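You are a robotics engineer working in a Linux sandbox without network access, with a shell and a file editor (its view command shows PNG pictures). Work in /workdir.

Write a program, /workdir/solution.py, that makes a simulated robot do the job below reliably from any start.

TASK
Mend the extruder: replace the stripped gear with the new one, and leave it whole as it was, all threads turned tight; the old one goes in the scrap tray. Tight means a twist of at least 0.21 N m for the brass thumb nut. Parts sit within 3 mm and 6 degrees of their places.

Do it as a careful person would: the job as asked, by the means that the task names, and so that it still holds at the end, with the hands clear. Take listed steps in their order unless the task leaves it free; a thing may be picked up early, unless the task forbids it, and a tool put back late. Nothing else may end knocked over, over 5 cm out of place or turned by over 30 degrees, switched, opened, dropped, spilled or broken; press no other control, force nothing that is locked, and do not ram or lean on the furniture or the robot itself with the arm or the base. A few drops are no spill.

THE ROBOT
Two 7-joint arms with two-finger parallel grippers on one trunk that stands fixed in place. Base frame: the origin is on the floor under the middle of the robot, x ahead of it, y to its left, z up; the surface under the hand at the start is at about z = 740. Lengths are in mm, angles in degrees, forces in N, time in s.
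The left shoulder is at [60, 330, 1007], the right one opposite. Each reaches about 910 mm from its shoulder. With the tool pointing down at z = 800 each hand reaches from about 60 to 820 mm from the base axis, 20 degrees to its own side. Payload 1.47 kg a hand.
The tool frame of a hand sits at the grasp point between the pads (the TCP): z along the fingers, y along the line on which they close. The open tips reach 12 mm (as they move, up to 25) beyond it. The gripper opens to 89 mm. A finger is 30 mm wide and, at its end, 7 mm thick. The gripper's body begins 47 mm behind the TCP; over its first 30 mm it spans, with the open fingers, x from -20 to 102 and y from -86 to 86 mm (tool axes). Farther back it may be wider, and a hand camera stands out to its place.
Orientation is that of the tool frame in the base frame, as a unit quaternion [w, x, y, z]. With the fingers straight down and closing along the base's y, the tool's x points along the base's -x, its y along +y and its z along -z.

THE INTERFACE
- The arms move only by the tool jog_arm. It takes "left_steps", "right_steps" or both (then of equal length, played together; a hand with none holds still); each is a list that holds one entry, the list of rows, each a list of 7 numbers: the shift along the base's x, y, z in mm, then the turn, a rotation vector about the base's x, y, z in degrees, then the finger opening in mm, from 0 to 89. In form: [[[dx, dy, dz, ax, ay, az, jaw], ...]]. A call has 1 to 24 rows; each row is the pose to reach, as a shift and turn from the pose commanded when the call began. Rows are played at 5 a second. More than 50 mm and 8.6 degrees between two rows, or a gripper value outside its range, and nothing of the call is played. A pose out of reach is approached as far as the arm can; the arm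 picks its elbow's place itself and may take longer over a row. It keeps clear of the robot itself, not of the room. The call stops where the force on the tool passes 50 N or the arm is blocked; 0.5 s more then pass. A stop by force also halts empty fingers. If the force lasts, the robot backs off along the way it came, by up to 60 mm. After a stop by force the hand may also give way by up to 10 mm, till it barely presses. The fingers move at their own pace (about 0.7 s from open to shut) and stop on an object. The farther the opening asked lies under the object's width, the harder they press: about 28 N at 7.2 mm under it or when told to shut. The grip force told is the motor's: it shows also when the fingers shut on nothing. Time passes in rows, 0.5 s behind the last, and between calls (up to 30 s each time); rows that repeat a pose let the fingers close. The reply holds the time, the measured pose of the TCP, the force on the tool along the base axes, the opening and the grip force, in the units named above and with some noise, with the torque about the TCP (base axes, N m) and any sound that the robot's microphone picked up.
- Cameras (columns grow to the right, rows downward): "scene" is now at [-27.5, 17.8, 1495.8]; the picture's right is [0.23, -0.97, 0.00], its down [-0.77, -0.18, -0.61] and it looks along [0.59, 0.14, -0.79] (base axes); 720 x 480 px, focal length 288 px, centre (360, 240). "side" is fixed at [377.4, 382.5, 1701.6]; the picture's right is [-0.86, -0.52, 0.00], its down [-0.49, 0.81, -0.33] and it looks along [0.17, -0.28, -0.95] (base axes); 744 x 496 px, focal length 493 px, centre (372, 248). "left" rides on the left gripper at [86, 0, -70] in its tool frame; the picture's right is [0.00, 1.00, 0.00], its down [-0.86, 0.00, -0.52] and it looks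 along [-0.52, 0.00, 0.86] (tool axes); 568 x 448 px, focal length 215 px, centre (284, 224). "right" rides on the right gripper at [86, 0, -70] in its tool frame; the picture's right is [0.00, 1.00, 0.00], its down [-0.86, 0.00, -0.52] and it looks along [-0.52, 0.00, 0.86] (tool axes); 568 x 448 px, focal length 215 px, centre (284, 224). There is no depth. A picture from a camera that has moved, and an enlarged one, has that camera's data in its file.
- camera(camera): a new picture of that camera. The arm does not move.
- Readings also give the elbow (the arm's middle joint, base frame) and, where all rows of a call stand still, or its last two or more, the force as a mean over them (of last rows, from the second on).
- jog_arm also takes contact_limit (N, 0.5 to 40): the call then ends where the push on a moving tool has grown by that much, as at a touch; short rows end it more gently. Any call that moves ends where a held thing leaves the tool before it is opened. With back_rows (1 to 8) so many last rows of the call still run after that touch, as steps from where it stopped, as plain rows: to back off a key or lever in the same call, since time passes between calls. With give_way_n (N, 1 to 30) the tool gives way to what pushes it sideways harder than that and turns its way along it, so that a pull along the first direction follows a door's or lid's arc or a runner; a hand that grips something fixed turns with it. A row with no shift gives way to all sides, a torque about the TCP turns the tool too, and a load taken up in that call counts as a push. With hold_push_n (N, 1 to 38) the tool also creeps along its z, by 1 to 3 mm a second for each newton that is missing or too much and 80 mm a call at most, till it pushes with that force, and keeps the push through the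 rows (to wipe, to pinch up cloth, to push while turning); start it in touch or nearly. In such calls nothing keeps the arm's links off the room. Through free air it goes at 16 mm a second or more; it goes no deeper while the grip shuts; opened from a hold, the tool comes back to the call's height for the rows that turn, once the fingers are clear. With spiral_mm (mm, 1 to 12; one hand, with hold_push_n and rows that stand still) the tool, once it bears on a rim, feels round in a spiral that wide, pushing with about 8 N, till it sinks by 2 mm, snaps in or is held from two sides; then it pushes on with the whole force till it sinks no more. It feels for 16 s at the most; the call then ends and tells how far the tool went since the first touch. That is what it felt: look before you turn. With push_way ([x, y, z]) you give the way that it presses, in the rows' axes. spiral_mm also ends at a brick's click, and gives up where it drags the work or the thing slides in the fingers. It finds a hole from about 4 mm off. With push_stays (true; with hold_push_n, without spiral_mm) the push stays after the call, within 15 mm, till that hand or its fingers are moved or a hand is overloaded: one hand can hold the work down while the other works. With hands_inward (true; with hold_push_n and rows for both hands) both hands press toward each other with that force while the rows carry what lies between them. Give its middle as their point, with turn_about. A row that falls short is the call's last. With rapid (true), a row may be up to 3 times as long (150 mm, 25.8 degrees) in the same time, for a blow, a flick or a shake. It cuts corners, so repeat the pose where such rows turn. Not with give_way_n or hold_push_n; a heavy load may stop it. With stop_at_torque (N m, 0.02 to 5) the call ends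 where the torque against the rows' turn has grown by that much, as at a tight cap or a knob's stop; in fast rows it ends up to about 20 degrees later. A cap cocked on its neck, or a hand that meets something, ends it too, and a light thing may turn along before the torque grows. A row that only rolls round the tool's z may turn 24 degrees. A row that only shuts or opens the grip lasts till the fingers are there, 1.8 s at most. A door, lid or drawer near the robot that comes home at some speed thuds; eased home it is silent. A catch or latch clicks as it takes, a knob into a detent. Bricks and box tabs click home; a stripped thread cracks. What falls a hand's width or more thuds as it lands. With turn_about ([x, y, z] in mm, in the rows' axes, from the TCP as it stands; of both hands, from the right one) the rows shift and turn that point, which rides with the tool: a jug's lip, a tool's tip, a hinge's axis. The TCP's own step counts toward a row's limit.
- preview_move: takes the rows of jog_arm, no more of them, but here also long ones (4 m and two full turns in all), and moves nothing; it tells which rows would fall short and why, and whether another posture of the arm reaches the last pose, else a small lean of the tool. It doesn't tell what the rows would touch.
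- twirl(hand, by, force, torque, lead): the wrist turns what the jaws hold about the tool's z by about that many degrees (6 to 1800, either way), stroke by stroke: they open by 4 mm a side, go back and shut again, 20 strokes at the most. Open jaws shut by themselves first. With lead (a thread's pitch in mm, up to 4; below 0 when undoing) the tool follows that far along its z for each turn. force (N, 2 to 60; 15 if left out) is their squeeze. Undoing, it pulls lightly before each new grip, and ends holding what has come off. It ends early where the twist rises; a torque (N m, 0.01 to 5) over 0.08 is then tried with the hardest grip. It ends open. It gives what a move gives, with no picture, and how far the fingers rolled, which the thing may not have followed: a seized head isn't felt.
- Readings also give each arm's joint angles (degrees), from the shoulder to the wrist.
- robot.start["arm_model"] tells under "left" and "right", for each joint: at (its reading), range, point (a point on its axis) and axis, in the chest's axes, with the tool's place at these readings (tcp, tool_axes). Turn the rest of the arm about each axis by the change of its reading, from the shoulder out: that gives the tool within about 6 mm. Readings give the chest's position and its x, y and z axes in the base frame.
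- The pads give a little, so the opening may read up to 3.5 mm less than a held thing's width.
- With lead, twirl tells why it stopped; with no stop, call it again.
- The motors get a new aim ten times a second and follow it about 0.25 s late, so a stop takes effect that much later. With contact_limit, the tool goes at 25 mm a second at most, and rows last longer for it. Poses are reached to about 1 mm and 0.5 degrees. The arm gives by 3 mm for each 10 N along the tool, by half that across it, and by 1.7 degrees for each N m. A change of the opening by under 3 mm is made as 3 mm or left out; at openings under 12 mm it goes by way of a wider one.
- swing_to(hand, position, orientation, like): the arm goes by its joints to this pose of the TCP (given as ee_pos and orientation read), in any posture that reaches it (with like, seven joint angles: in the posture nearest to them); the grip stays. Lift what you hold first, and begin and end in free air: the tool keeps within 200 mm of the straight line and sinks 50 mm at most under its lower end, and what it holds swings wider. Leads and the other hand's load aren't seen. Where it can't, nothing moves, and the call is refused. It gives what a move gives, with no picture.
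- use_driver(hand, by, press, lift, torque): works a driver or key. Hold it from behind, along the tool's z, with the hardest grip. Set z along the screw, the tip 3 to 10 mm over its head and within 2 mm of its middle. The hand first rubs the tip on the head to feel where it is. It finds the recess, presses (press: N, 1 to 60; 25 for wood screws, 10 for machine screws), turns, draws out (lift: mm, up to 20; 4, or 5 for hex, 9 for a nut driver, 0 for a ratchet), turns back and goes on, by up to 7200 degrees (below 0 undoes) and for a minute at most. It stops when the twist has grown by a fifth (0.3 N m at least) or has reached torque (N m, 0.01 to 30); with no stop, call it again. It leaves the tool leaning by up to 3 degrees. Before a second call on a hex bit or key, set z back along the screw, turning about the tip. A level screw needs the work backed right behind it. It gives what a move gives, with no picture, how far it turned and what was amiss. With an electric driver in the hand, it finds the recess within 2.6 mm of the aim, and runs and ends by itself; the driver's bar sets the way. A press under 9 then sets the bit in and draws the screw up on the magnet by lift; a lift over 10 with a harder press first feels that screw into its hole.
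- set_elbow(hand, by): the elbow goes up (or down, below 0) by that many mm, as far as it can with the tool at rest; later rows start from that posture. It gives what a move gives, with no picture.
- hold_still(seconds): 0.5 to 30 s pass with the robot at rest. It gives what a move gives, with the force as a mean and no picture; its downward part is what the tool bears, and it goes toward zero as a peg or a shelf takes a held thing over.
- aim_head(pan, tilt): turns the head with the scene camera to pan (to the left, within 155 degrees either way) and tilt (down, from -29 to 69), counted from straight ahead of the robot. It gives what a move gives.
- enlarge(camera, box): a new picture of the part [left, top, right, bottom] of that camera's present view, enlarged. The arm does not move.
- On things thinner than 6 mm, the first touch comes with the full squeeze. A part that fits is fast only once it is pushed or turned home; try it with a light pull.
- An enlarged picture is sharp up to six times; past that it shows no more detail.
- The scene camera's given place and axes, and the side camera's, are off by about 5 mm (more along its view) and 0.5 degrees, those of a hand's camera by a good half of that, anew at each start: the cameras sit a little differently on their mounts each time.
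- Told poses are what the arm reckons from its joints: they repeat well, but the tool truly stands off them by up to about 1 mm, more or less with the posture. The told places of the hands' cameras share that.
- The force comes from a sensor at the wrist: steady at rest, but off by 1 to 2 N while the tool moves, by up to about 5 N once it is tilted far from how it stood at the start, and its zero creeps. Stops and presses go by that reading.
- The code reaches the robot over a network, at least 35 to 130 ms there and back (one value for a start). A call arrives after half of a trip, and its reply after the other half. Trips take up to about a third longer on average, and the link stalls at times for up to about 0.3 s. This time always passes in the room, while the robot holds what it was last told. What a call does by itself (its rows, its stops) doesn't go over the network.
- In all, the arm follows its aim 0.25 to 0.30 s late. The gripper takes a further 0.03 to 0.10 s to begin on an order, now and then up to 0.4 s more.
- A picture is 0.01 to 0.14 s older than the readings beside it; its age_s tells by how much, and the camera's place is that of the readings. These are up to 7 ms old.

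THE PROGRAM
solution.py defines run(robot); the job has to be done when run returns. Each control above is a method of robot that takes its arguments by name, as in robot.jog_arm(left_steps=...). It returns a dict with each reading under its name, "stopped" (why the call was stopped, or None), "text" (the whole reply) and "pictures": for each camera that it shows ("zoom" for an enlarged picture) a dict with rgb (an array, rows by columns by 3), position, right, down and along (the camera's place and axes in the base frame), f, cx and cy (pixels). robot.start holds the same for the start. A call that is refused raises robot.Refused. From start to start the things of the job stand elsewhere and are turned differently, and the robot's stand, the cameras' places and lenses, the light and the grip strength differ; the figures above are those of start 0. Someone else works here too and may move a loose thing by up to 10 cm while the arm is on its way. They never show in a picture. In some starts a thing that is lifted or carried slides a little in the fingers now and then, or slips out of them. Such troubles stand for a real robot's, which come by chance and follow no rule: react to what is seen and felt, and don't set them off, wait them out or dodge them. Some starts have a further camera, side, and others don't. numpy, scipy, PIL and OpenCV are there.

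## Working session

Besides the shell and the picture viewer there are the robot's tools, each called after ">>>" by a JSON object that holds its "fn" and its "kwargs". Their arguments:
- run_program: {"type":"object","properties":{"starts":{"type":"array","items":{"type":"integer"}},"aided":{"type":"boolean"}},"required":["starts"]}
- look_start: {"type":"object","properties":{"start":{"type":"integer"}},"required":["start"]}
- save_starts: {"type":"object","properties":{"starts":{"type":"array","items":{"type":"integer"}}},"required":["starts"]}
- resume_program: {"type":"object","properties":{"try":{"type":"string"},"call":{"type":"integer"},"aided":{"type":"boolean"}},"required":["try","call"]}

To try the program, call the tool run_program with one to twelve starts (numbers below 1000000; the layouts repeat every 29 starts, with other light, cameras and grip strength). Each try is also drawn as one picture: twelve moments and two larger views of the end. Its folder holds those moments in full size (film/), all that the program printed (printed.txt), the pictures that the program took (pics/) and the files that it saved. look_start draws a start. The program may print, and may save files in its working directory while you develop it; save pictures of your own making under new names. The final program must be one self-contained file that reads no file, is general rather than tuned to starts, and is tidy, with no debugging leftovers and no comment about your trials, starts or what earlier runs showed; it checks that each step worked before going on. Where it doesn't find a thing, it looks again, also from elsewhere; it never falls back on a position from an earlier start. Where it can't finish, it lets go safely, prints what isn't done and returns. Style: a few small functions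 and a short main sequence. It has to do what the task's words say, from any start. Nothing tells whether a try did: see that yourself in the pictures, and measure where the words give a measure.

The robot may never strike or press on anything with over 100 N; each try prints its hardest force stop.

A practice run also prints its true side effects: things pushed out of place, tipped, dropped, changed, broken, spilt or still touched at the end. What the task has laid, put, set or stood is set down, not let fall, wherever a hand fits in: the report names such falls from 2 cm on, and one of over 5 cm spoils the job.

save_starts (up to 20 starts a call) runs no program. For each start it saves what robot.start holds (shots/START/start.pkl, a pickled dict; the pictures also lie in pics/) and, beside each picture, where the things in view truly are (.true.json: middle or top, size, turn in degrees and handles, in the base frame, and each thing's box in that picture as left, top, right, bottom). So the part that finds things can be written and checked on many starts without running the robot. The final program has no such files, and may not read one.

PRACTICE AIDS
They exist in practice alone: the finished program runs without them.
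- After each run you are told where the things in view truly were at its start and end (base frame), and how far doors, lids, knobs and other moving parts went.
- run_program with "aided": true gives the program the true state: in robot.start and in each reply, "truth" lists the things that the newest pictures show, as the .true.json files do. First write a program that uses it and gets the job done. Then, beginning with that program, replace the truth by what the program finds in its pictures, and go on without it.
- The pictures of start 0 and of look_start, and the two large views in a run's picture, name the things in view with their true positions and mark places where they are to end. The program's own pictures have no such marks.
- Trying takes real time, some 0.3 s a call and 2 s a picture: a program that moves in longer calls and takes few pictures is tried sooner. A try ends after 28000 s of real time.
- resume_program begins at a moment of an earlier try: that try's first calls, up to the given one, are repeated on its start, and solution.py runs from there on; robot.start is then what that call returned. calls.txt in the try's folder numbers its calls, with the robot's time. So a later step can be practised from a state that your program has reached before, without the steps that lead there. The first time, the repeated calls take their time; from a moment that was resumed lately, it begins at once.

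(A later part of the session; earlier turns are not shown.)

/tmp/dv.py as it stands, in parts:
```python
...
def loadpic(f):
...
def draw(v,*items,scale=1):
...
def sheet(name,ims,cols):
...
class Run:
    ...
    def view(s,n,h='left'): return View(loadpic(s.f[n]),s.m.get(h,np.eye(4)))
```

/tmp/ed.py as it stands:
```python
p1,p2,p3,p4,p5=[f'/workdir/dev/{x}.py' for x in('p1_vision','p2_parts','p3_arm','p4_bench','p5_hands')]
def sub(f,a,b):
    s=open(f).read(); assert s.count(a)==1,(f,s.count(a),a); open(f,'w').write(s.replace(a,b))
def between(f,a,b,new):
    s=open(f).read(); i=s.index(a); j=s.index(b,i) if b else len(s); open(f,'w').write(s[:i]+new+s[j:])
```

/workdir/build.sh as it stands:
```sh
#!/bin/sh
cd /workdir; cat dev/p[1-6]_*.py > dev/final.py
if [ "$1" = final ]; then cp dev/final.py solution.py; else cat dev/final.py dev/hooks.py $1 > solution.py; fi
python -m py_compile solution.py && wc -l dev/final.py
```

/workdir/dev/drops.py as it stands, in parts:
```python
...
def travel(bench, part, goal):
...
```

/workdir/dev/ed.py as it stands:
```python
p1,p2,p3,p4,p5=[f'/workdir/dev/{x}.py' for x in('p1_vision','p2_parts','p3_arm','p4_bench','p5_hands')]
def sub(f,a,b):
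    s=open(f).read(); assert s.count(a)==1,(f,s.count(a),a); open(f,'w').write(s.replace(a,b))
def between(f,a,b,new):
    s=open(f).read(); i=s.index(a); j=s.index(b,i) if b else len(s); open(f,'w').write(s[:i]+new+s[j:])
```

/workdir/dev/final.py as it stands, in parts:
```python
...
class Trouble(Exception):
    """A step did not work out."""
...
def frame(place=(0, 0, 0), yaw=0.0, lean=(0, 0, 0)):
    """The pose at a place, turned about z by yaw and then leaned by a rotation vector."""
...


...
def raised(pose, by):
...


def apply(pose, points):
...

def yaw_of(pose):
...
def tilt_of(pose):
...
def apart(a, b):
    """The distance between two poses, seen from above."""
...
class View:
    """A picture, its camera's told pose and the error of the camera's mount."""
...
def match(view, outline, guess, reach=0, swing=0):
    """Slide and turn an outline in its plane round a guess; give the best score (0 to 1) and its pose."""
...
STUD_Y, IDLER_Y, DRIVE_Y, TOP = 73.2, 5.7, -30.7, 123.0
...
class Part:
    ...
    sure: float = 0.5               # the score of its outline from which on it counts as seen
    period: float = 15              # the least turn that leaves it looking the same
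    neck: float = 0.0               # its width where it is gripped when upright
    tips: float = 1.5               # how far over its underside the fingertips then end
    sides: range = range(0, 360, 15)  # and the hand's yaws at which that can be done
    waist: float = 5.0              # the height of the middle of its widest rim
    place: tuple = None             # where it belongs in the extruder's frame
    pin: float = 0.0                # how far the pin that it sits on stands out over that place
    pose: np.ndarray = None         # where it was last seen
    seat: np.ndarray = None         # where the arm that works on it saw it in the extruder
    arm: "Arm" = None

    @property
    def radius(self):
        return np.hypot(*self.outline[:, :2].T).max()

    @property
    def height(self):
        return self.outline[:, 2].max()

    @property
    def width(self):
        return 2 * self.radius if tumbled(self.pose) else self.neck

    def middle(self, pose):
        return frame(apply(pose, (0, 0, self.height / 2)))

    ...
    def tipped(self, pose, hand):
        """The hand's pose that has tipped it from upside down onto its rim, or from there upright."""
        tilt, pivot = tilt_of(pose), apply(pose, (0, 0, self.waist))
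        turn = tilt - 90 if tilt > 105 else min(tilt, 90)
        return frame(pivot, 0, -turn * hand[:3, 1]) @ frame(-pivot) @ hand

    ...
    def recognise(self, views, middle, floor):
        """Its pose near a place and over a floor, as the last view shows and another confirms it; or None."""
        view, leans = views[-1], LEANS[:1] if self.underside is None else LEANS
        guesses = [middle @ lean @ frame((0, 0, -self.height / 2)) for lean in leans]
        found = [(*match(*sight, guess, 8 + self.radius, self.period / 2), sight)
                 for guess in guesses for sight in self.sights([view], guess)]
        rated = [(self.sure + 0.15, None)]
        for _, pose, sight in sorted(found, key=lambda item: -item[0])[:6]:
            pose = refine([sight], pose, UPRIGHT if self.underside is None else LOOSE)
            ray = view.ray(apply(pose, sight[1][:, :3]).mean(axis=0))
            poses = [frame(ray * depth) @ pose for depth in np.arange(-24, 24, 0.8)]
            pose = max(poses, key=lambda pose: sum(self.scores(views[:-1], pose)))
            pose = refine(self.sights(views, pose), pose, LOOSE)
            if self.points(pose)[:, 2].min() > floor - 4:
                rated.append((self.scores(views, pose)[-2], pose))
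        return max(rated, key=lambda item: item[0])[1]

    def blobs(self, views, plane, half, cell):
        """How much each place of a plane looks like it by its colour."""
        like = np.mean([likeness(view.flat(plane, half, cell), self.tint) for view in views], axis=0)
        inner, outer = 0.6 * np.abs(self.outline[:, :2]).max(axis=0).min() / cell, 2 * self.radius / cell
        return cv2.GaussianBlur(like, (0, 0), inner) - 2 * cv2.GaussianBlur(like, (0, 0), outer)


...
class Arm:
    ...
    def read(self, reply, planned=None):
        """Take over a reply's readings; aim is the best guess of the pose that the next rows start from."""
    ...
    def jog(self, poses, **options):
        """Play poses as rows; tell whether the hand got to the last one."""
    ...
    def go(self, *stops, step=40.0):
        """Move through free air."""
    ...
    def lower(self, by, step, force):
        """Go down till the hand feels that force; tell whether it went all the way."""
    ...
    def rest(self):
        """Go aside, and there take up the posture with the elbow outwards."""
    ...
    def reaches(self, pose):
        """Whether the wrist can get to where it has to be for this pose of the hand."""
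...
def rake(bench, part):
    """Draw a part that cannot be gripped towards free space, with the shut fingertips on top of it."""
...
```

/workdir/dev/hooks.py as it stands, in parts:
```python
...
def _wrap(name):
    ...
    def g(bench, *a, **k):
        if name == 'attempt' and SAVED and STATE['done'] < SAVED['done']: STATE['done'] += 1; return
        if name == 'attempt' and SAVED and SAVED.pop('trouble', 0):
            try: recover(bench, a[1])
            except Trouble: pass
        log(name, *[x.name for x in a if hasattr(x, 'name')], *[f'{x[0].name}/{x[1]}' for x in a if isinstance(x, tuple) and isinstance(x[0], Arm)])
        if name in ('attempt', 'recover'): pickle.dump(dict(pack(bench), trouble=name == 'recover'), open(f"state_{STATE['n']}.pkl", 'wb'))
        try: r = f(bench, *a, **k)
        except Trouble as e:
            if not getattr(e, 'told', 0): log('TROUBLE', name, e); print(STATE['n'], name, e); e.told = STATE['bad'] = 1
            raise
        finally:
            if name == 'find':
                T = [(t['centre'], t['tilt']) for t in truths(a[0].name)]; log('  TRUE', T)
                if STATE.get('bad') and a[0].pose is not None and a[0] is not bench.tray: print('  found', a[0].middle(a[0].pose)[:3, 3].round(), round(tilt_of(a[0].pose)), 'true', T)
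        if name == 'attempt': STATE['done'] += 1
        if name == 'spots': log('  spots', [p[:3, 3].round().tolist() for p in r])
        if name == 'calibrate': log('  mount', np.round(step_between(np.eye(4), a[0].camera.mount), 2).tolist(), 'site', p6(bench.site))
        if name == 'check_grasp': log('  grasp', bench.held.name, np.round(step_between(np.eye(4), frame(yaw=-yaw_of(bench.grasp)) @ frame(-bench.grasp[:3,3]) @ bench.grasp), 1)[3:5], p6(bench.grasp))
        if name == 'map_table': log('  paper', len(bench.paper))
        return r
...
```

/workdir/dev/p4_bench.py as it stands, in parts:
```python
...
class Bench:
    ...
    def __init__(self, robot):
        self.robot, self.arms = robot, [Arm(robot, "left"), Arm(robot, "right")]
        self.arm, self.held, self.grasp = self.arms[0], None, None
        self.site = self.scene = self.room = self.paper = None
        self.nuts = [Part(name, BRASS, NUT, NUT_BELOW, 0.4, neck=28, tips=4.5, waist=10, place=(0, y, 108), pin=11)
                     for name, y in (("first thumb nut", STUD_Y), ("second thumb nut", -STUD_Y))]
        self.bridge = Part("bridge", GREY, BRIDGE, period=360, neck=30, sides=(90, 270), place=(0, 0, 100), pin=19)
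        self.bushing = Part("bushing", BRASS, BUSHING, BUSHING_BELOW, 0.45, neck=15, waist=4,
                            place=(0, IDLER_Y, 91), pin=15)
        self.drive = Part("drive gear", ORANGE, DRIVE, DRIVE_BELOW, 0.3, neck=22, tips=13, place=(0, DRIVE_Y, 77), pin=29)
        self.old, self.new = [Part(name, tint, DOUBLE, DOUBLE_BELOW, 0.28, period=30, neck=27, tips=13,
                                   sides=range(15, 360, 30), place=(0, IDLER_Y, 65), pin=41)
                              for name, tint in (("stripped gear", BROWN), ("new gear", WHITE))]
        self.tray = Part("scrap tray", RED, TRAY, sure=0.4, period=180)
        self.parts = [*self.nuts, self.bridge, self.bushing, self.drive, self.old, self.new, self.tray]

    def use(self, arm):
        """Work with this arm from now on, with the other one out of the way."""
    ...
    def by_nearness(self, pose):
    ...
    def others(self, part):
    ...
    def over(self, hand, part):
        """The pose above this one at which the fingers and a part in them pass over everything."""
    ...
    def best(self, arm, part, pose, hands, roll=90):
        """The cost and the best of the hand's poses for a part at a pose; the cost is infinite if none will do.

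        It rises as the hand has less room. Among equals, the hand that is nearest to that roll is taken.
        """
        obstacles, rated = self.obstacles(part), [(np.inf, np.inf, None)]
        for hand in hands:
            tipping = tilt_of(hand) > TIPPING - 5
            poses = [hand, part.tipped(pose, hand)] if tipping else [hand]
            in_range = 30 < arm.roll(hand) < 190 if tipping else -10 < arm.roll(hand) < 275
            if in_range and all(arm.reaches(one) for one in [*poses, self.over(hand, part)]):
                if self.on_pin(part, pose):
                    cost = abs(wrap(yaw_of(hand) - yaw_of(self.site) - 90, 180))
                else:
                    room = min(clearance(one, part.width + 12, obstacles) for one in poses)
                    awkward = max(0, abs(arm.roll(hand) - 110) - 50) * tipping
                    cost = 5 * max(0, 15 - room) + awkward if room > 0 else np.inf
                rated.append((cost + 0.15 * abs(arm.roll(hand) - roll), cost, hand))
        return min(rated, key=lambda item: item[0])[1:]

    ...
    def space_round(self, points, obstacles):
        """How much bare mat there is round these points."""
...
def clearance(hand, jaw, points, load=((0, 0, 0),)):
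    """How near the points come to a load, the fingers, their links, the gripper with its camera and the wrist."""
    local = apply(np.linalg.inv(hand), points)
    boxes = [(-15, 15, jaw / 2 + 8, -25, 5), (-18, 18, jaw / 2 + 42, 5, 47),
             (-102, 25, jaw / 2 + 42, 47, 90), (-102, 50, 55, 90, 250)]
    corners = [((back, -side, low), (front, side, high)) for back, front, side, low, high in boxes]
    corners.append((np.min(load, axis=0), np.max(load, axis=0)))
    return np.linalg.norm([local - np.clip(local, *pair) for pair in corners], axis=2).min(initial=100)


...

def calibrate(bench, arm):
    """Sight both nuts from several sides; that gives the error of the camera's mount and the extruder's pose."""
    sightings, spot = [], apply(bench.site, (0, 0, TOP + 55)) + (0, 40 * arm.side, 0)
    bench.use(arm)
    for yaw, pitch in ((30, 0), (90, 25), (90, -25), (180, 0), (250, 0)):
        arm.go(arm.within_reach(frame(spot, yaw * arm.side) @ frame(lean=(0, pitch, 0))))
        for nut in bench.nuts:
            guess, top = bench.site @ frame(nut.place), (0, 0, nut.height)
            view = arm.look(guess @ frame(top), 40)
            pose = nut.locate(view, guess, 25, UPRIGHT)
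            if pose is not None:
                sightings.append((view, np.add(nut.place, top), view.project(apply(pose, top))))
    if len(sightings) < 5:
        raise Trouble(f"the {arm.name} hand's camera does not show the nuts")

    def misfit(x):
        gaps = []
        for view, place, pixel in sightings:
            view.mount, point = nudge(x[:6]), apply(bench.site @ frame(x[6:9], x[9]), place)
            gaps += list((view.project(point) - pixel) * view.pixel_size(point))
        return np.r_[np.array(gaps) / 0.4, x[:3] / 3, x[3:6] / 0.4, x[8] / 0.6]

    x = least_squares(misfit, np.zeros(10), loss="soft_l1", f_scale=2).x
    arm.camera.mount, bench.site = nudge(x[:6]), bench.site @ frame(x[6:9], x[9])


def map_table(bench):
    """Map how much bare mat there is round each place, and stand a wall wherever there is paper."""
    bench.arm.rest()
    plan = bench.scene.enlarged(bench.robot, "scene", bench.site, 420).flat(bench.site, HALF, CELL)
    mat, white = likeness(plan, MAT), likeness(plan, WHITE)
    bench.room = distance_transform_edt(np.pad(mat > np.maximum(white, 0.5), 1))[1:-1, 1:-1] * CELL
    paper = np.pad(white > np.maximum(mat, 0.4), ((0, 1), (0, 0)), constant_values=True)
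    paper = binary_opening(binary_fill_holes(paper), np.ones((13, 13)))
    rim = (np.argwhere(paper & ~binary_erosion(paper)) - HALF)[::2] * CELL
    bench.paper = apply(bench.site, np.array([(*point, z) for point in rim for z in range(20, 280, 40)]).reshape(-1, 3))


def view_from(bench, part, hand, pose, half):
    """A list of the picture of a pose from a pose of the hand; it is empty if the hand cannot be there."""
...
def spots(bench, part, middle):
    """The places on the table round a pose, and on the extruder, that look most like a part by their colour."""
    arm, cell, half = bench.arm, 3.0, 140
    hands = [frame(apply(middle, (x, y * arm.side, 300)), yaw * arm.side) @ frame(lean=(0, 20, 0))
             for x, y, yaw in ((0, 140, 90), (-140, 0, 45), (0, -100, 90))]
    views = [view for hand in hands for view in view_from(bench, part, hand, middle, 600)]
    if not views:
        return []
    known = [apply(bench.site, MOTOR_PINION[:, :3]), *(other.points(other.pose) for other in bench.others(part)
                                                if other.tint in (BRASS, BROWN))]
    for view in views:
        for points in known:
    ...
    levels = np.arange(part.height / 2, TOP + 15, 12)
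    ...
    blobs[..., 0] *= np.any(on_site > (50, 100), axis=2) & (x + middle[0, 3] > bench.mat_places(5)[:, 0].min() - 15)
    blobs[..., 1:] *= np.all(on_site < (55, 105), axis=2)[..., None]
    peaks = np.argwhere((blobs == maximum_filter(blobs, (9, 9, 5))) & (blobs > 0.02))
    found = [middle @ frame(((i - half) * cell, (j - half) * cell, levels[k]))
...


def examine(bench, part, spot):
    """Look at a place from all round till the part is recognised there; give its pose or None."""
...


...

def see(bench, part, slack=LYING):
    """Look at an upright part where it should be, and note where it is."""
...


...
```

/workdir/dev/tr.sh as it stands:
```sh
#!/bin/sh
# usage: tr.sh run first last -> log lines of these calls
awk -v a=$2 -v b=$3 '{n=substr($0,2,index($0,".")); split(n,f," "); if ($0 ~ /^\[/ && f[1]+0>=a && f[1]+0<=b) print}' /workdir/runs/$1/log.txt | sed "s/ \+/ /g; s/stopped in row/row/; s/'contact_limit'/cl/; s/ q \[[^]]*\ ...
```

>>> {"fn": "run_program", "kwargs": {"starts": [6,7,8,17], "aided": true}}

```text
start 6: the program ran to its end; ended at 1564 s after 627 calls; force stops 0; side effects: none; picture: runs/028_start6/film.png
truly, at the start (base frame, mm): new gear middle [415.0, 90.0, 753.0], turned -86.0 degrees; large drive gear middle [483.0, -90.0, 828.0], turned -90.0 degrees; gear bridge middle [483.0, -60.0, 844.0], turned -90.0 degrees; brass thumb nut middle [483.0, 13.0, 855.0], turned -90.0 degrees; brass thumb nut middle [483.0, -133.0, 855.0], turned -90.0 degrees; stripped gear middle [483.0, -54.0, 818.0], turned -90.0 degrees; scrap tray top [454.0, -227.0, 744.0], turned -32.0 degrees; scrap tray middle [454.0, -227.0, 751.0], turned -32.0 degrees
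truly, at the end (base frame, mm): 
107 set_down DROP second thumb nut at [  46. -186.   31.]
  found [ 561. -280.  749.] 179 true []
132 set_down DROP bridge at [111.   3.  32.]
  found [585. -60. 745.] 0 true []
158 set_down DROP bushing at [123.   5.  32.]
  found [594. -56. 753.] 0 true []
183 set_down DROP drive gear at [-71. -28.  56.]
  found [403. -83. 753.] 0 true []
219 set_down DROP stripped gear at [ -24. -126.   84.]
  found [ 438. -208.  758.] 0 true []
282 slide_on DROP drive gear at [-51. -26.  85.]
  found [293. -20. 752.] 0 true []
320 slide_on DROP bushing at [41.  5. 97.]
  found [532. -54. 763.] 0 true []
345 approach the way to the bushing is not free
  found [531. -54. 771.] 89 true []
  found [561. -67. 745.] 0 true []
  found [558. -84. 745.] 0 true []
421 slide_on DROP bridge at [68.  0. 84.]
  found [552. -60. 745.] 0 true []
  found [591. -60. 745.] 0 true []
483 slide_on DROP first thumb nut at [  2. 120.  97.]
  found [485.  61. 748.] 0 true []
508 approach the fingers met something beside the first thumb nut
  found [486.  61. 749.] 0 true []
531 approach the fingers met something beside the first thumb nut
  found [486.  61. 749.] 0 true []
554 approach the fingers met something beside the first thumb nut
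  found [485.  61. 749.] 0 true []
577 approach the fingers met something beside the first thumb nut
  found [486.  61. 749.] 0 true []
600 approach the fingers met something beside the first thumb nut
  found [485.  61. 749.] 0 true []
623 approach the fingers met something beside the first thumb nut
Stopped, as the fingers met something beside the first thumb nut. Not done: screw on the first thumb nut; screw on the second thumb nut
steps done 10

start 7: the program ran to its end; ended at 1890 s after 642 calls; force stops 0; side effects: ext worn was dropped, not set down; picture: runs/028_start7/film.png
truly, at the start (base frame, mm): new gear middle [450.0, -96.0, 753.0], turned -89.0 degrees; large drive gear middle [533.0, 10.0, 828.0], turned -90.0 degrees; gear bridge middle [533.0, 40.0, 844.0], turned -90.0 degrees; brass thumb nut middle [533.0, 113.0, 855.0], turned -90.0 degrees; brass thumb nut middle [533.0, -33.0, 855.0], turned -90.0 degrees; stripped gear middle [533.0, 46.0, 818.0], turned -90.0 degrees; scrap tray top [588.0, -185.0, 744.0], turned -90.0 degrees; scrap tray middle [588.0, -185.0, 751.0], turned -90.0 degrees
truly, at the end (base frame, mm): 
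119 set_down DROP second thumb nut at [ -12. -106.  127.]
  found [ 549. -116.  748.] 179 true []
148 set_down DROP bridge at [-34.   1. 124.]
  found [459.  52. 745.] 0 true []
178 set_down DROP bushing at [-130.    5.   32.]
  found [434.  34. 745.] 0 true []
203 set_down DROP drive gear at [-69. -42.  72.]
  found [457.   4. 759.] 0 true []
244 set_down DROP stripped gear at [  9. -35. 128.]
  found [670. -13. 754.] 0 true []
  found [635. -33. 754.] 0 true []
  found [635. -73. 753.] 0 true []
  found [635. -33. 753.] 0 true []
312 fetch no hand can get at the stripped gear
  found [635. -33. 753.] 0 true []
  found [635. -72. 753.] 0 true []
  found [634. -32. 754.] 0 true []
  found [644. -70. 753.] 0 true []
378 fetch no hand can get at the stripped gear
  found [644. -70. 754.] 0 true []
  found [634. -32. 753.] 0 true []
  found [643. -70. 753.] 0 true []
  found [633. -32. 753.] 0 true []
440 fetch no hand can get at the stripped gear
  found [633. -32. 754.] 0 true []
  found [643. -70. 753.] 0 true []
  found [633. -31. 753.] 0 true []
  found [643. -68. 753.] 0 true []
506 fetch no hand can get at the stripped gear
  found [643. -68. 753.] 0 true []
  found [632. -30. 753.] 0 true []
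  found [642. -68. 753.] 0 true []
  found [633. -30. 753.] 0 true []
572 fetch no hand can get at the stripped gear
  found [633. -30. 753.] 0 true []
  found [642. -68. 754.] 0 true []
  found [633. -30. 753.] 0 true []
  found [643. -67. 753.] 0 true []
638 fetch no hand can get at the stripped gear
Stopped, as no hand can get at the stripped gear. Not done: scrap the stripped gear; put on the new gear; put on the drive gear; put on the bushing; put on the bridge; screw on the first thumb nut; screw on the second thumb nut
steps done 5

start 8: the program ran to its end; ended at 1259 s after 399 calls; force stops 0; side effects: ext drive on the floor; picture: runs/028_start8/film.png
truly, at the start (base frame, mm): new gear middle [715.0, 63.0, 753.0], turned 59.0 degrees; large drive gear middle [583.0, -41.0, 828.0], turned -90.0 degrees; gear bridge middle [583.0, -10.0, 844.0], turned -90.0 degrees; brass thumb nut middle [583.0, 63.0, 855.0], turned -90.0 degrees; brass thumb nut middle [583.0, -83.0, 855.0], turned -90.0 degrees; stripped gear middle [583.0, -4.0, 818.0], turned -90.0 degrees; scrap tray top [638.0, -235.0, 744.0], turned -90.0 degrees; scrap tray middle [638.0, -235.0, 751.0], turned -90.0 degrees
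truly, at the end (base frame, mm): new gear middle [584.0, -4.0, 818.0], turned 60.0 degrees; idler bushing middle [517.0, 55.0, 744.0], turned -102.0 degrees; large drive gear middle [530.0, 49.0, 11.0], turned -126.0 degrees; gear bridge middle [453.0, -6.0, 744.0], turned -90.0 degrees; brass thumb nut middle [589.0, 111.0, 747.0], turned -126.0 degrees; brass thumb nut middle [545.0, -215.0, 747.0], turned -154.0 degrees; stripped gear middle [638.0, -232.0, 757.0], turned 0.0 degrees; scrap tray top [638.0, -235.0, 744.0], turned -90.0 degrees
84 set_down DROP first thumb nut at [  1. 120. 111.]
  found [590. 112. 749.] 0 true [([589.0, 111.0, 747.0], 0), ([583.0, -83.0, 855.0], 0)]
151 set_down DROP bushing at [-80.  65.  40.]
  found [517.  55. 746.] 0 true [([517.0, 55.0, 744.0], 0)]
180 set_down DROP drive gear at [-70. -81.  58.]
  found [501. -85. 752.] 0 true [([501.0, -85.0, 751.0], 0)]
216 set_down DROP stripped gear at [  34. -137.   68.]
  found [ 617. -138.  754.] 0 true [([617.0, -138.0, 753.0], 0)]
266 set_down DROP new gear at [93. 98. 31.]
  found [668.  85. 755.] 0 true [([668.0, 85.0, 753.0], 0)]
321 slide_on DROP drive gear at [-31. -47. 124.]
395 find the drive gear is not to be seen
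  found [557. -54. 900.] 0 true [([530.0, 49.0, 11.0], 0)]
Stopped, as the drive gear is not to be seen. Not done: put on the drive gear; put on the bushing; put on the bridge; screw on the first thumb nut; screw on the second thumb nut
steps done 7

start 17: the program ran to its end; ended at 3015 s after 807 calls; force stops 0; side effects: none; picture: runs/028_start17/film.png
truly, at the start (base frame, mm): new gear middle [768.0, 98.0, 753.0], turned -156.0 degrees; large drive gear middle [633.0, -41.0, 828.0], turned -90.0 degrees; gear bridge middle [633.0, -10.0, 844.0], turned -90.0 degrees; brass thumb nut middle [633.0, 63.0, 855.0], turned -90.0 degrees; brass thumb nut middle [633.0, -83.0, 855.0], turned -90.0 degrees; stripped gear middle [633.0, -4.0, 818.0], turned -90.0 degrees; scrap tray top [688.0, -235.0, 744.0], turned -90.0 degrees
truly, at the end (base frame, mm): 
121 set_down DROP bridge at [-103.    5.   32.]
  found [541.  -6. 745.] 0 true [([540.0, -6.0, 744.0], 0)]
150 set_down DROP bushing at [-110.    5.   32.]
  found [533.  -5. 753.] 0 true [([534.0, -5.0, 752.0], 0)]
201 set_down DROP stripped gear at [  29. -114.   72.]
  found [ 653. -160.  759.] 127 true [([652.0, -160.0, 758.0], 127)]
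  found [ 634. -170.  759.] 127 true [([634.0, -170.0, 758.0], 127)]
  found [ 616. -181.  758.] 128 true [([617.0, -180.0, 758.0], 127)]
  found [ 599. -173.  758.] 128 true [([600.0, -173.0, 758.0], 127)]
282 fetch no hand can get at the stripped gear
  found [ 599. -173.  758.] 128 true [([600.0, -173.0, 758.0], 127)]
  found [ 621. -195.  755.] 170 true [([621.0, -195.0, 755.0], 170)]
  found [ 535. -264.  753.] 180 true []
  found [ 528. -314.  753.] 180 true []
  found [ 473. -124.  754.] 0 true []
  found [501. -96. 753.] 0 true []
478 fetch the fingers did not get the stripped gear
  found [502. -96. 754.] 0 true []
546 fetch the fingers did not get the stripped gear
  found [502. -97. 753.] 0 true []
633 fetch the fingers did not get the stripped gear
  found [503. -96. 754.] 0 true []
718 fetch the fingers did not get the stripped gear
  found [503. -97. 753.] 0 true []
803 fetch the fingers did not get the stripped gear
Stopped, as the fingers did not get the stripped gear. Not done: scrap the stripped gear; put on the new gear; put on the drive gear; put on the bushing; put on the bridge; screw on the first thumb nut; screw on the second thumb nut
steps done 5
```

```bash
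cd /workdir && dev/tr.sh 028_start6 496 509 200 | grep -v "gap 88"; echo; dev/tr.sh 028_start17 395 480 190 | grep -v "gap 88" | head -90
```

```text
[497 1271.7] recognise first thumb nut 2 at [487.5 62.1 748.5] None
[499 1277.3] recognise first thumb nut 3 at [487.5 62.1 748.5] None
[501 1282.1] recognise first thumb nut 4 at [487.5 62.1 748.5] ('[484.9 61. 740.7] yaw -8.6 tilt 0.2', 'mid', array([484.9, 61. , 748.2]), [0.0, 0.0, 0.64, 0.91])
[501 1282.1] TRUE
[501 1282.1] screw_on first thumb nut
[501 1282.1] fetch first thumb nut left/0
[501 1282.1] approach first thumb nut left/0
[502 1291.6] left [466. 101.5 901.1] F [-0.7 -0.2 -0.4] gap 39.9 0.1
[503 1294.0] left [484.4 60.3 898.9] F [-0.7 -0.3 -0.3] gap 39.9 0.1
[504 1294.0] see first thumb nut 0.95 [485.2 61.7 740.7] yaw -8.4 tilt 0.0 moved [0.2 0.7 0. ] 
[505 1299.7] left {cl: 8} [485.1 62. 786.5] F [-0.7 -0.5 -0.2] gap 39.9 0.1
[506 1299.7] see first thumb nut 0.94 [485.4 61.8 740.7] yaw -8.4 tilt 0.0 moved [0.2 0.1 0. ] 
[507 1301.0] left {cl: 6} [485.2 61.8 779.7] F [-0.9 -0.5 -0.3] gap 39.9 0.0
[508 1302.8] left {cl: 5} [485.8 60.7 774.3] F [-0.9 -0.5 -0.2] gap 39.9 0.0 ['row 6 (left hand): CONTACT']
[508 1302.8] TROUBLE approach the fingers met something beside the first thumb nut
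[508 1302.8] recover first thumb nut
[509 1304.0] left [485.8 60.5 774.2] F [-0.8 -0.5 -0.1] gap 52.1 0.0

[396 1261.1] spots [[643.0, -107.0, 766.0], [592.0, 34.0, 766.0], [472.0, -137.0, 754.0]]
[400 1266.2] recognise stripped gear 2 at [ 643.5 -106.5 765.6] None
[402 1276.6] recognise stripped gear 3 at [ 643.5 -106.5 765.6] None
[404 1286.9] recognise stripped gear 4 at [ 643.5 -106.5 765.6] None
[406 1301.6] recognise stripped gear 5 at [ 643.5 -106.5 765.6] None
[408 1314.9] recognise stripped gear 6 at [ 643.5 -106.5 765.6] None
[410 1330.0] recognise stripped gear 7 at [ 643.5 -106.5 765.6] None
[412 1345.0] recognise stripped gear 8 at [ 643.5 -106.5 765.6] None
[418 1378.3] recognise stripped gear 2 at [592.5 34.5 765.6] None
[420 1388.3] recognise stripped gear 3 at [592.5 34.5 765.6] None
[422 1396.7] recognise stripped gear 4 at [592.5 34.5 765.6] None
[424 1408.9] recognise stripped gear 5 at [592.5 34.5 765.6] None
[426 1420.3] recognise stripped gear 6 at [592.5 34.5 765.6] None
[428 1433.7] recognise stripped gear 7 at [592.5 34.5 765.6] None
[430 1447.1] recognise stripped gear 8 at [592.5 34.5 765.6] None
[436 1471.3] recognise stripped gear 2 at [ 472.5 -136.5 753.6] ('[ 472.9 -124.4 740.7] yaw 14.6 tilt 0.4', 'mid', array([ 473. , -124.4, 753.7]), [0.5199999809265137, 0.550000011920929])
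[436 1471.3] TRUE
[436 1471.3] rake stripped gear
[437 1481.4] right [ 472.8 -124.9 809.7] F [0. 1.1 0.4] gap 0.0 17.6
[438 1486.8] right {cl: 3} [ 473.3 -124.5 786.8] F [0.1 0.9 0.6] gap 0.0 16.9
[439 1487.8] right {cl: 3} [ 473.3 -124.5 786.3] F [0.1 1.2 0.8] gap 0.0 17.9 ['row 3 (right hand): CONTACT']
[440 1492.6] right {'hold_push_n': 5} [501.3 -95.8 786.2] F [-0.9 -0.2 4.7] gap 0.0 15.5
[441 1494.2] right [500.8 -96.5 904.4] F [0. 1.1 0.4] gap 0.0 17.1
[441 1494.2] find stripped gear
[441 1494.2] spots stripped gear
[447 1502.0] spots [[593.0, 32.0, 766.0]]
[453 1512.8] recognise stripped gear 2 at [592.9 31.6 765.6] None
[455 1522.8] recognise stripped gear 3 at [592.9 31.6 765.6] None
[457 1530.7] recognise stripped gear 4 at [592.9 31.6 765.6] None
[459 1542.7] recognise stripped gear 5 at [592.9 31.6 765.6] None
[461 1554.1] recognise stripped gear 6 at [592.9 31.6 765.6] None
[463 1567.7] recognise stripped gear 7 at [592.9 31.6 765.6] None
[465 1580.6] recognise stripped gear 8 at [592.9 31.6 765.6] None
[471 1606.5] recognise stripped gear 2 at [ 472.9 -124.4 753.7] ('[500.8 -96. 740.1] yaw -0.0 tilt 0.2', 'mid', array([500.7, -96. , 753.1]), [0.4699999988079071, 0.550000011920929])
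[471 1606.5] TRUE
[471 1606.5] approach stripped gear right/0
[472 1615.9] right [500.4 -96.2 906.2] F [-0.2 0.7 0.3] gap 38.7 0.1
[473 1615.9] see stripped gear 0.56 [501.1 -95.3 740.1] yaw -15.0 tilt 0.0 moved [0.3 0.7 0. ] 
[474 1621.7] right {cl: 8} [500.9 -95.2 797.3] F [-0.3 0.6 0.5] gap 38.7 0.2
[475 1621.7] see stripped gear 0.55 [501.5 -96.1 740.1] yaw -30.0 tilt 0.0 moved [ 0.4 -0.8 0. ] 
[476 1623.1] right {cl: 6} [501.1 -95.7 788. ] F [-0.3 0.8 0.5] gap 38.7 0.0
[477 1624.9] right {cl: 5} [502. -96. 777.8] F [-0.4 1. 0.6] gap 38.7 0.1
[478 1627.1] right [502. -96. 777.9] F [-0.2 0.7 0.6] gap 21.1 21.0
[478 1627.1] TROUBLE fetch the fingers did not get the stripped gear
[478 1627.1] recover stripped gear
[479 1628.3] right [502. -96. 777.9] F [-0.1 0.9 0.7] gap 32.8 0.1
[480 1629.8] right [501.2 -96.3 907.5] F [-0.3 0.8 0.6] gap 32.8 0.0
```

```bash
cd /workdir && cat > /tmp/a1.py <<'E'
from dv import *
r=Run('028_start6'); q=Run('028_start7'); s=Run('028_start17')
def after(r,n,k): return [draw(r.view(m)) for m in [m for m in r.f if m>n][k[0]:k[1]]]
ims=after(r,483,(2,5))+after(q,244,(0,3))+after(s,201,(2,5))+after(s,478,(2,5))
sheet('z1.png',[cv2.resize(i,None,fx=.75,fy=.75,interpolation=cv2.INTER_AREA) for i in ims],3)
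E
python /tmp/a1.py
```

```text
(no output)
```

View /workdir/mine/z1.png

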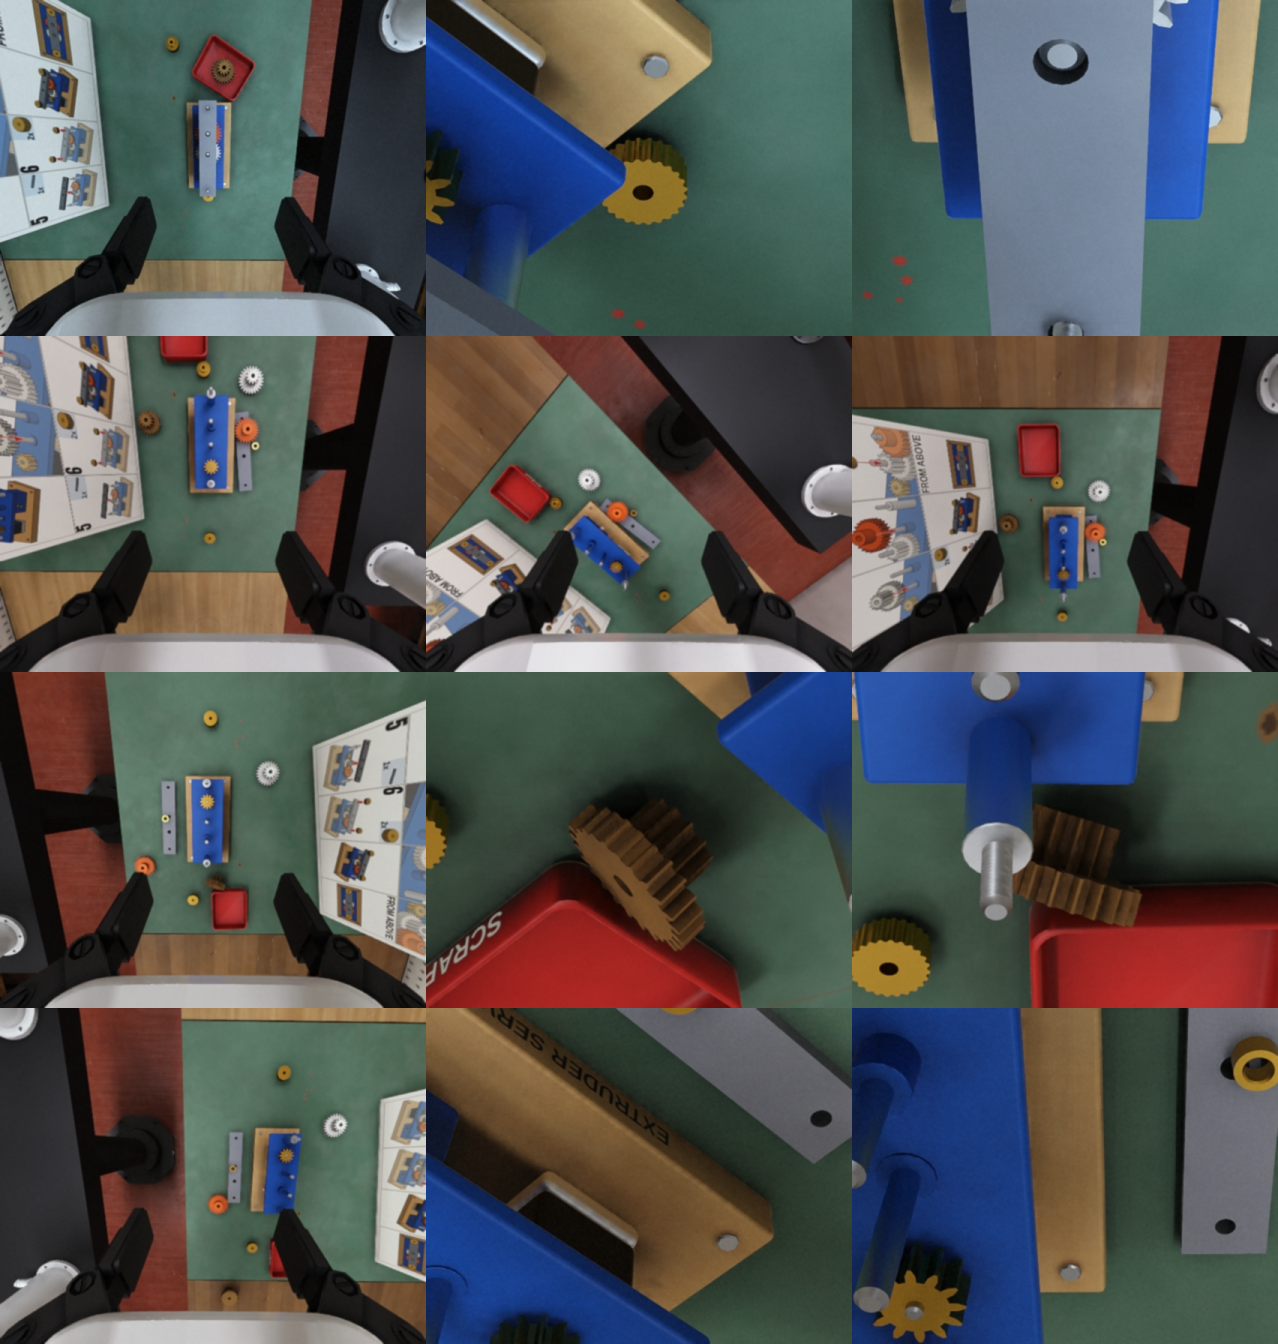

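```bash
cd /workdir && dev/tr.sh 028_start17 300 392 170 | grep -v "gap 88" | grep -E "tip|park|approach|recognise.*mid|CONTACT|rake" | head -40;  cat > /tmp/a1.py <<'E'
from dv import *
s=Run('028_start17')
ims=[draw(s.view(m)) for m in [m for m in s.f if m>385][:3]]
sheet('z1.png',ims,3)
E
python /tmp/a1.py; python - <<'E'
import json,glob
for s in (0,2,7,8,17):
    for f in glob.glob(f'/workdir/shots/{s}/pics/*.true.json'):
        d=json.load(open(f)); d=d if isinstance(d,list) else d.get('things',d)
        L=[t for t in d if 'extruder leaflet' in t['name']]
        if L: print(s,L[0]); break
E
```

```text
[306 986.4] recognise scrap tray 2 at [ 681.8 -244.2 751.6] ('[ 689. -243. 739.9] yaw -87.6 tilt 0.4', 'mid', array([ 689.1, -243. , 750.9]), [0.8500000238418579, 0.86000
[306 986.4] approach stripped gear right/60
[311 1001.9] tip
[313 1008.4] right {cl: 3} [ 598. -170.8 785.8] F [0.6 1.2 0.4] gap 51.2 21.3 ['row 19 (right hand): CONTACT']
[325 1023.6] recognise stripped gear 2 at [ 624.9 -194.9 753.6] ('[ 618.4 -194.2 768.1] yaw 15.6 tilt 169.6', 'mid', array([ 620.6, -195. , 755.4]), [0.7799999713897705, 
[325 1023.6] approach stripped gear right/24
[330 1046.0] park right/60
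[333 1056.9] right {cl: 3} [ 535.3 -265.1 779.5] F [0.5 1.3 1. ] gap 51.5 21.6 ['row 8 (right hand): CONTACT']
[345 1071.4] recognise stripped gear 2 at [ 537.1 -261.7 753.6] ('[ 535.2 -263.9 766. ] yaw 77.6 tilt 179.8', 'mid', array([ 535.1, -263.9, 753. ]), [0.7599999904632568, 
[345 1071.4] approach stripped gear right/60
[350 1092.5] tip
[352 1099.6] right {cl: 3} [ 530.6 -251.3 781.6] F [0.8 0.4 0.5] gap 51.5 17.8 ['row 17 (right hand): CONTACT']
[381 1223.9] recognise stripped gear 2 at [ 532.2 -316. 753.6] ('[ 528.3 -314.3 765.9] yaw 38.8 tilt 179.7', 'mid', array([ 528.2, -314.4, 752.9]), [0.7099999785423279, 0
[381 1223.9] approach stripped gear right/60
[386 1243.4] tip
[388 1250.7] right {cl: 3} [ 527.5 -301.3 782. ] F [0.4 0.3 0.9] gap 51.5 21.8 ['row 17 (right hand): CONTACT']
```

View /workdir/mine/z1.png

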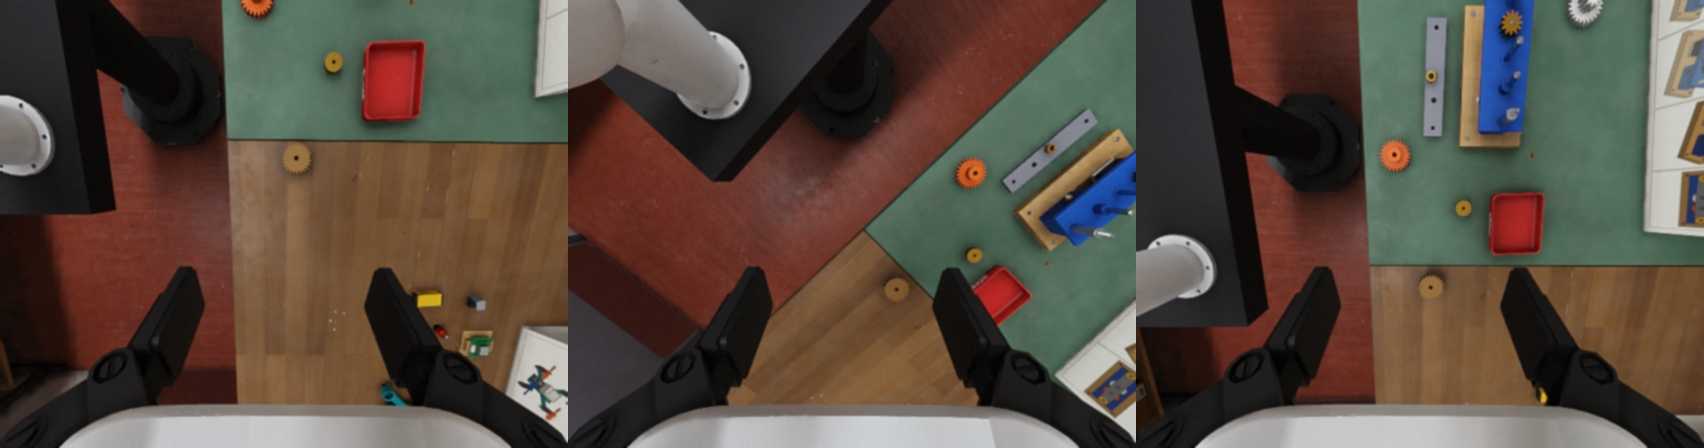

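```bash
cd /workdir && cat > /tmp/a1.py <<'E'
from dv import *
v=View(loadpic('/workdir/runs/026_start2/pics/360_right.png'))
def ray(u): return v.told[:3,:3]@np.r_[(np.array(u)-v.centre)/v.f,1]
c=v.told[:3,3]; r=ray((186,186)); P=c+r*(740-c[2])/r[2]; print(P)
for u in ((0,366),(93,276)):
    r=ray(u); Q=c+r*(P[1]-c[1])/r[1]; print(Q,np.degrees(np.arctan2(Q[0]-P[0],Q[2]-P[2])))
E
python /tmp/a1.py; sed -n '/^def rake/,/^def check_grasp/p' dev/p5_hands.py
```

```text
[ 762.26 -324.96  740.  ]
[ 853.89 -324.96  893.86] 30.773974558908474
[ 817.43 -324.96  832.65] 30.77397455890845
def rake(bench, part):
    """Draw a part that cannot be gripped towards free space, with the shut fingertips on top of it."""
    arm, points = bench.use(bench.by_nearness(part.pose)[0]), part.points(part.pose)
    obstacles, middle = bench.obstacles(part), part.middle(part.pose)[:3, 3]
    away = max((apply(frame(yaw=yaw), (2, 0, 0)) for yaw in range(0, 360, 15)),
               key=lambda way: sum(cdist(points[:, :2] + k * way[:2], obstacles[:, :2]).min() for k in (3, 10, 20)))
    hands = [frame(middle, arm.side * yaw) @ frame((0, 0, 25 + part.height / 2), 0) for yaw in range(30, 190, 15)]
    hand, arm.jaw = max(hands, key=lambda hand: clearance(hand, 0, obstacles)), 0.0
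    travel(bench, part, raised(hand, part.radius / 4 + 12))
    arm.lower(part.radius / 4 + 20, 1, 3)
    arm.jog([frame(k * away) @ arm.aim for k in range(21)], hold_push_n=5)
    arm.go(bench.over(arm.aim, part))
    find(bench, part)


def get_hold(bench, part, favourite):
    """Grip a part in the favourite way, or else in the best that will do; tell which it was."""
    for _ in range(3):
        way = bench.best_way(part, part.pose, (favourite[0], TIPPING) if tumbled(part.pose) else favourite)
        if way:
            pick(bench, part, way)
            return way
        rake(bench, part)
    raise Trouble(f"no hand can get at the {part.name}")


def fetch(bench, part, way):
    """Get a part into the hand in this way; first turn it upright, or move it to a better place, if need be."""
    for _ in range(8):
        first = get_hold(bench, part, way)
        if first[1] == TIPPING:
            tip(bench)
        elif tumbled(part.pose):
            park(bench, (first[0], TIPPING))
        elif first != way:
            park(bench, way)
        else:
            return
    raise Trouble(f"the {part.name} cannot be got into the hand as it has to be")


def check_grasp(bench):
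```

```bash
cd /workdir && cat > /tmp/x.py <<'E'
from ed import *
between(p5,'def rake(','def get_hold','''def rake(bench, part):
    """Draw a part that cannot be gripped to where there is more room, with the shut fingertips on top of it."""
    arm = bench.use(bench.by_nearness(part.pose)[0])
    obstacles, points = bench.obstacles(part), part.points(part.pose)
    hands = [frame((*part.middle(part.pose)[:2, 3], points[:, 2].max() + 25), arm.side * yaw) for yaw in range(0, 270, 15)]
    hand, arm.jaw = max(hands, key=lambda hand: clearance(hand, 0, obstacles) * arm.reaches(hand)), 0.0

    def merit(shifts):
        gaps = np.array([(clearance(frame(shift) @ hand, 0, obstacles), cdist(points + shift, obstacles).min())
                         for shift in shifts[::2]])
        return np.all(gaps > np.minimum(gaps[0], 5) - 1), min(45, bench.space_round(points + shifts[-1], obstacles))

    lines = [np.linspace(np.zeros(3), apply(frame(yaw=yaw), (length, 0, 0)), 23)
             for length in (35, 70, 105) for yaw in range(0, 360, 20)]
    travel(bench, part, raised(hand, 12))
    arm.lower(25 + part.radius / 2, 1.2, 3)
    arm.jog([frame(shift) @ arm.aim for shift in max(lines, key=merit)], hold_push_n=5)
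    arm.go(bench.over(arm.aim, part))
    find(bench, part)


''')
sub(p5,'''    bench.arm.rest()
    find(bench, part)
''','''    bench.arm.rest()
    before = part.pose
    find(bench, part)
    part.berth = part.berth + 6 if apart(before, part.pose) < 10 else 0
''')
sub(p2,'''    pose: np.ndarray = None         # where it was last seen
''','''    halfway: float = 90             # the tilt at which it can rest between upside down and upright
    berth: float = 0.0              # the room that a hand needs at it; it grows while gripping fails
    pose: np.ndarray = None         # where it was last seen
''')
sub(p2,'''        """The hand's pose that has tipped it from upside down onto its rim, or from there upright."""
        tilt, pivot = tilt_of(pose), apply(pose, (0, 0, self.waist))
        turn = tilt - 90 if tilt > 105 else min(tilt, 90)
''','''        """The hand's pose that has tipped it from upside down to halfway, or from there to where it falls upright."""
        tilt, pivot = tilt_of(pose), apply(pose, (0, 0, self.waist))
        turn = tilt - self.halfway if tilt > self.halfway + 15 else min(tilt, 90)
''')
sub(p2,'''        found = [(*match(*sight, guess, 8 + self.radius, self.period / 2), sight)
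''','''        found = [(*match(*sight, guess, 8 + self.radius - self.breadth / 2, self.period / 2), sight)
''')
sub(p2,'''    @property
    def height(self):''','''    @property
    def breadth(self):
        """Half its extent the narrow way."""
        return np.abs(self.outline[:, :2]).max(axis=0).min()

    @property
    def height(self):''')
sub(p2,'''        inner, outer = 0.6 * np.abs(self.outline[:, :2]).max(axis=0).min() / cell, 2 * self.radius / cell
''','''        inner, outer = 0.6 * self.breadth / cell, 2 * self.radius / cell
''')
sub(p4,'''sides=range(15, 360, 30), place=(0, IDLER_Y, 65), pin=41)''','''sides=range(15, 360, 30), place=(0, IDLER_Y, 65), pin=41, halfway=127)''')
sub(p4,"if room > 0 else np.inf","if room > part.berth else np.inf")
sub(p4,"(-102, 25, jaw / 2 + 42, 47, 90), (-102, 50, 55, 90, 250)]","(-102, 25, jaw / 2 + 42, 47, 77), (-102, 50, 55, 77, 250)]")
sub(p4,'''    bench.paper = apply(bench.site, np.array([(*point, z) for point in rim for z in range(20, 280, 40)]).reshape(-1, 3))
''','''    foot = apply(bench.site, np.c_[rim, np.zeros(len(rim))])
    bench.paper = np.vstack([foot + (0.4 * z, 0, z) for z in range(5, 290, 35)])
''')
sub(p4,"and stand a wall wherever there is paper.","and where the leaflet stands; it leans back.")
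sub(p4,'''    blobs[..., 1:] *= np.all(on_site < (55, 105), axis=2)[..., None]
''','''    blobs[..., 1:] *= np.all(on_site < (55, 105), axis=2)[..., None] * np.where(levels[1:] < 60, 0.5, 1)
''')
between(p4,'def examine(','def see(','''def examine(bench, part, spot, looks):
    """Look at a place from up to so many sides, till the part is recognised there; give its pose or None."""
    arm, views = bench.use(bench.by_nearness(spot)[0]), []
    floor = bench.site[2, 3] + 64 * np.all(np.abs(apply(np.linalg.inv(bench.site), spot[:3, 3])[:2]) < (25, 85))
    twins = [other.middle(other.pose) for other in bench.others(part) if abs(other.radius - part.radius) < 2]
    for heading in (45, 90, 0, -45, 135, 180, 225, 270)[:looks]:
        camera = frame(spot[:3, 3], heading * arm.side) @ frame((-220, 0, 160))
        hand = frame(camera[:3, 3], max(0, heading) * arm.side) @ frame((86, 0, 0))
        for view in view_from(bench, part, hand, spot, 1.5 * part.radius + 20):
            views.append(view)
            pose = part.recognise(views, spot, floor) if len(views) > 1 else None
            if pose is not None and all(apart(part.middle(pose), twin) > 10 for twin in twins):
                return pose
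    return None


def sightings(bench, part):
    """Examine the place where a part was last, and then likely spots round it and farther out to either side."""
    last = bench.site if part.pose is None else part.middle(part.pose)
    if part.pose is not None:
        yield examine(bench, part, last, 3)
    for shift in (0, 300, -300, 100, -100):
        middle = frame((last[0, 3], last[1, 3] + shift, bench.site[2, 3]))
        bench.use(bench.by_nearness(middle)[0])
        for spot in spots(bench, part, middle):
            yield examine(bench, part, spot, 8)


def find(bench, part):
    """Search for a part, and note how it lies."""
    for arm in bench.arms:
        arm.jaw = 89.0
    pose = next((pose for pose in sightings(bench, part) if pose is not None), None)
    if pose is None:
        raise Trouble(f"the {part.name} is not to be seen")
    if part is bench.bushing and tilt_of(pose) > 90:
        pose = pose @ frame((0, 0, part.height), 0, (180, 0, 0))
    part.pose = frame(pose[:3, 3], yaw_of(pose)) if np.radians(tilt_of(pose)) * part.radius < 2 else pose


''')
s=open(p4).read(); i=s.index('def calibrate'); j=s.index('def map_table'); open(p4,'w').write(s[:i]+s[i:j].replace('sightings','marks')+s[j:])
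sub('/workdir/dev/hooks.py',"if STATE.get('bad') and a[0].pose is not None and a[0] is not bench.tray: print('  found', a[0].middle(a[0].pose)[:3, 3].round(), round(tilt_of(a[0].pose)), 'true', T)",
"if STATE.get('bad') and a[0].pose is not None and a[0] is not bench.tray: print('  at', apply(np.linalg.inv(bench.site), a[0].middle(a[0].pose)[:3, 3]).round(), round(tilt_of(a[0].pose)), *(['OFF', T] if T and min(np.linalg.norm(a[0].middle(a[0].pose)[:3, 3] - t[0]) for t in T) > 4 else []))")
sub('/workdir/dev/hooks.py',"        if name in ('attempt', 'recover'):","        if name in ('rake', 'tip'): print('  ' + name, end='')\n        if name in ('attempt', 'recover'):")
sub('/workdir/dev/hooks.py',"print(STATE['n'], name, e);","print(STATE['n'], name, e, end='');")
E
cd /tmp && python x.py && cd /workdir && ./build.sh dev/drops.py
```

```text
1069 dev/final.py
```

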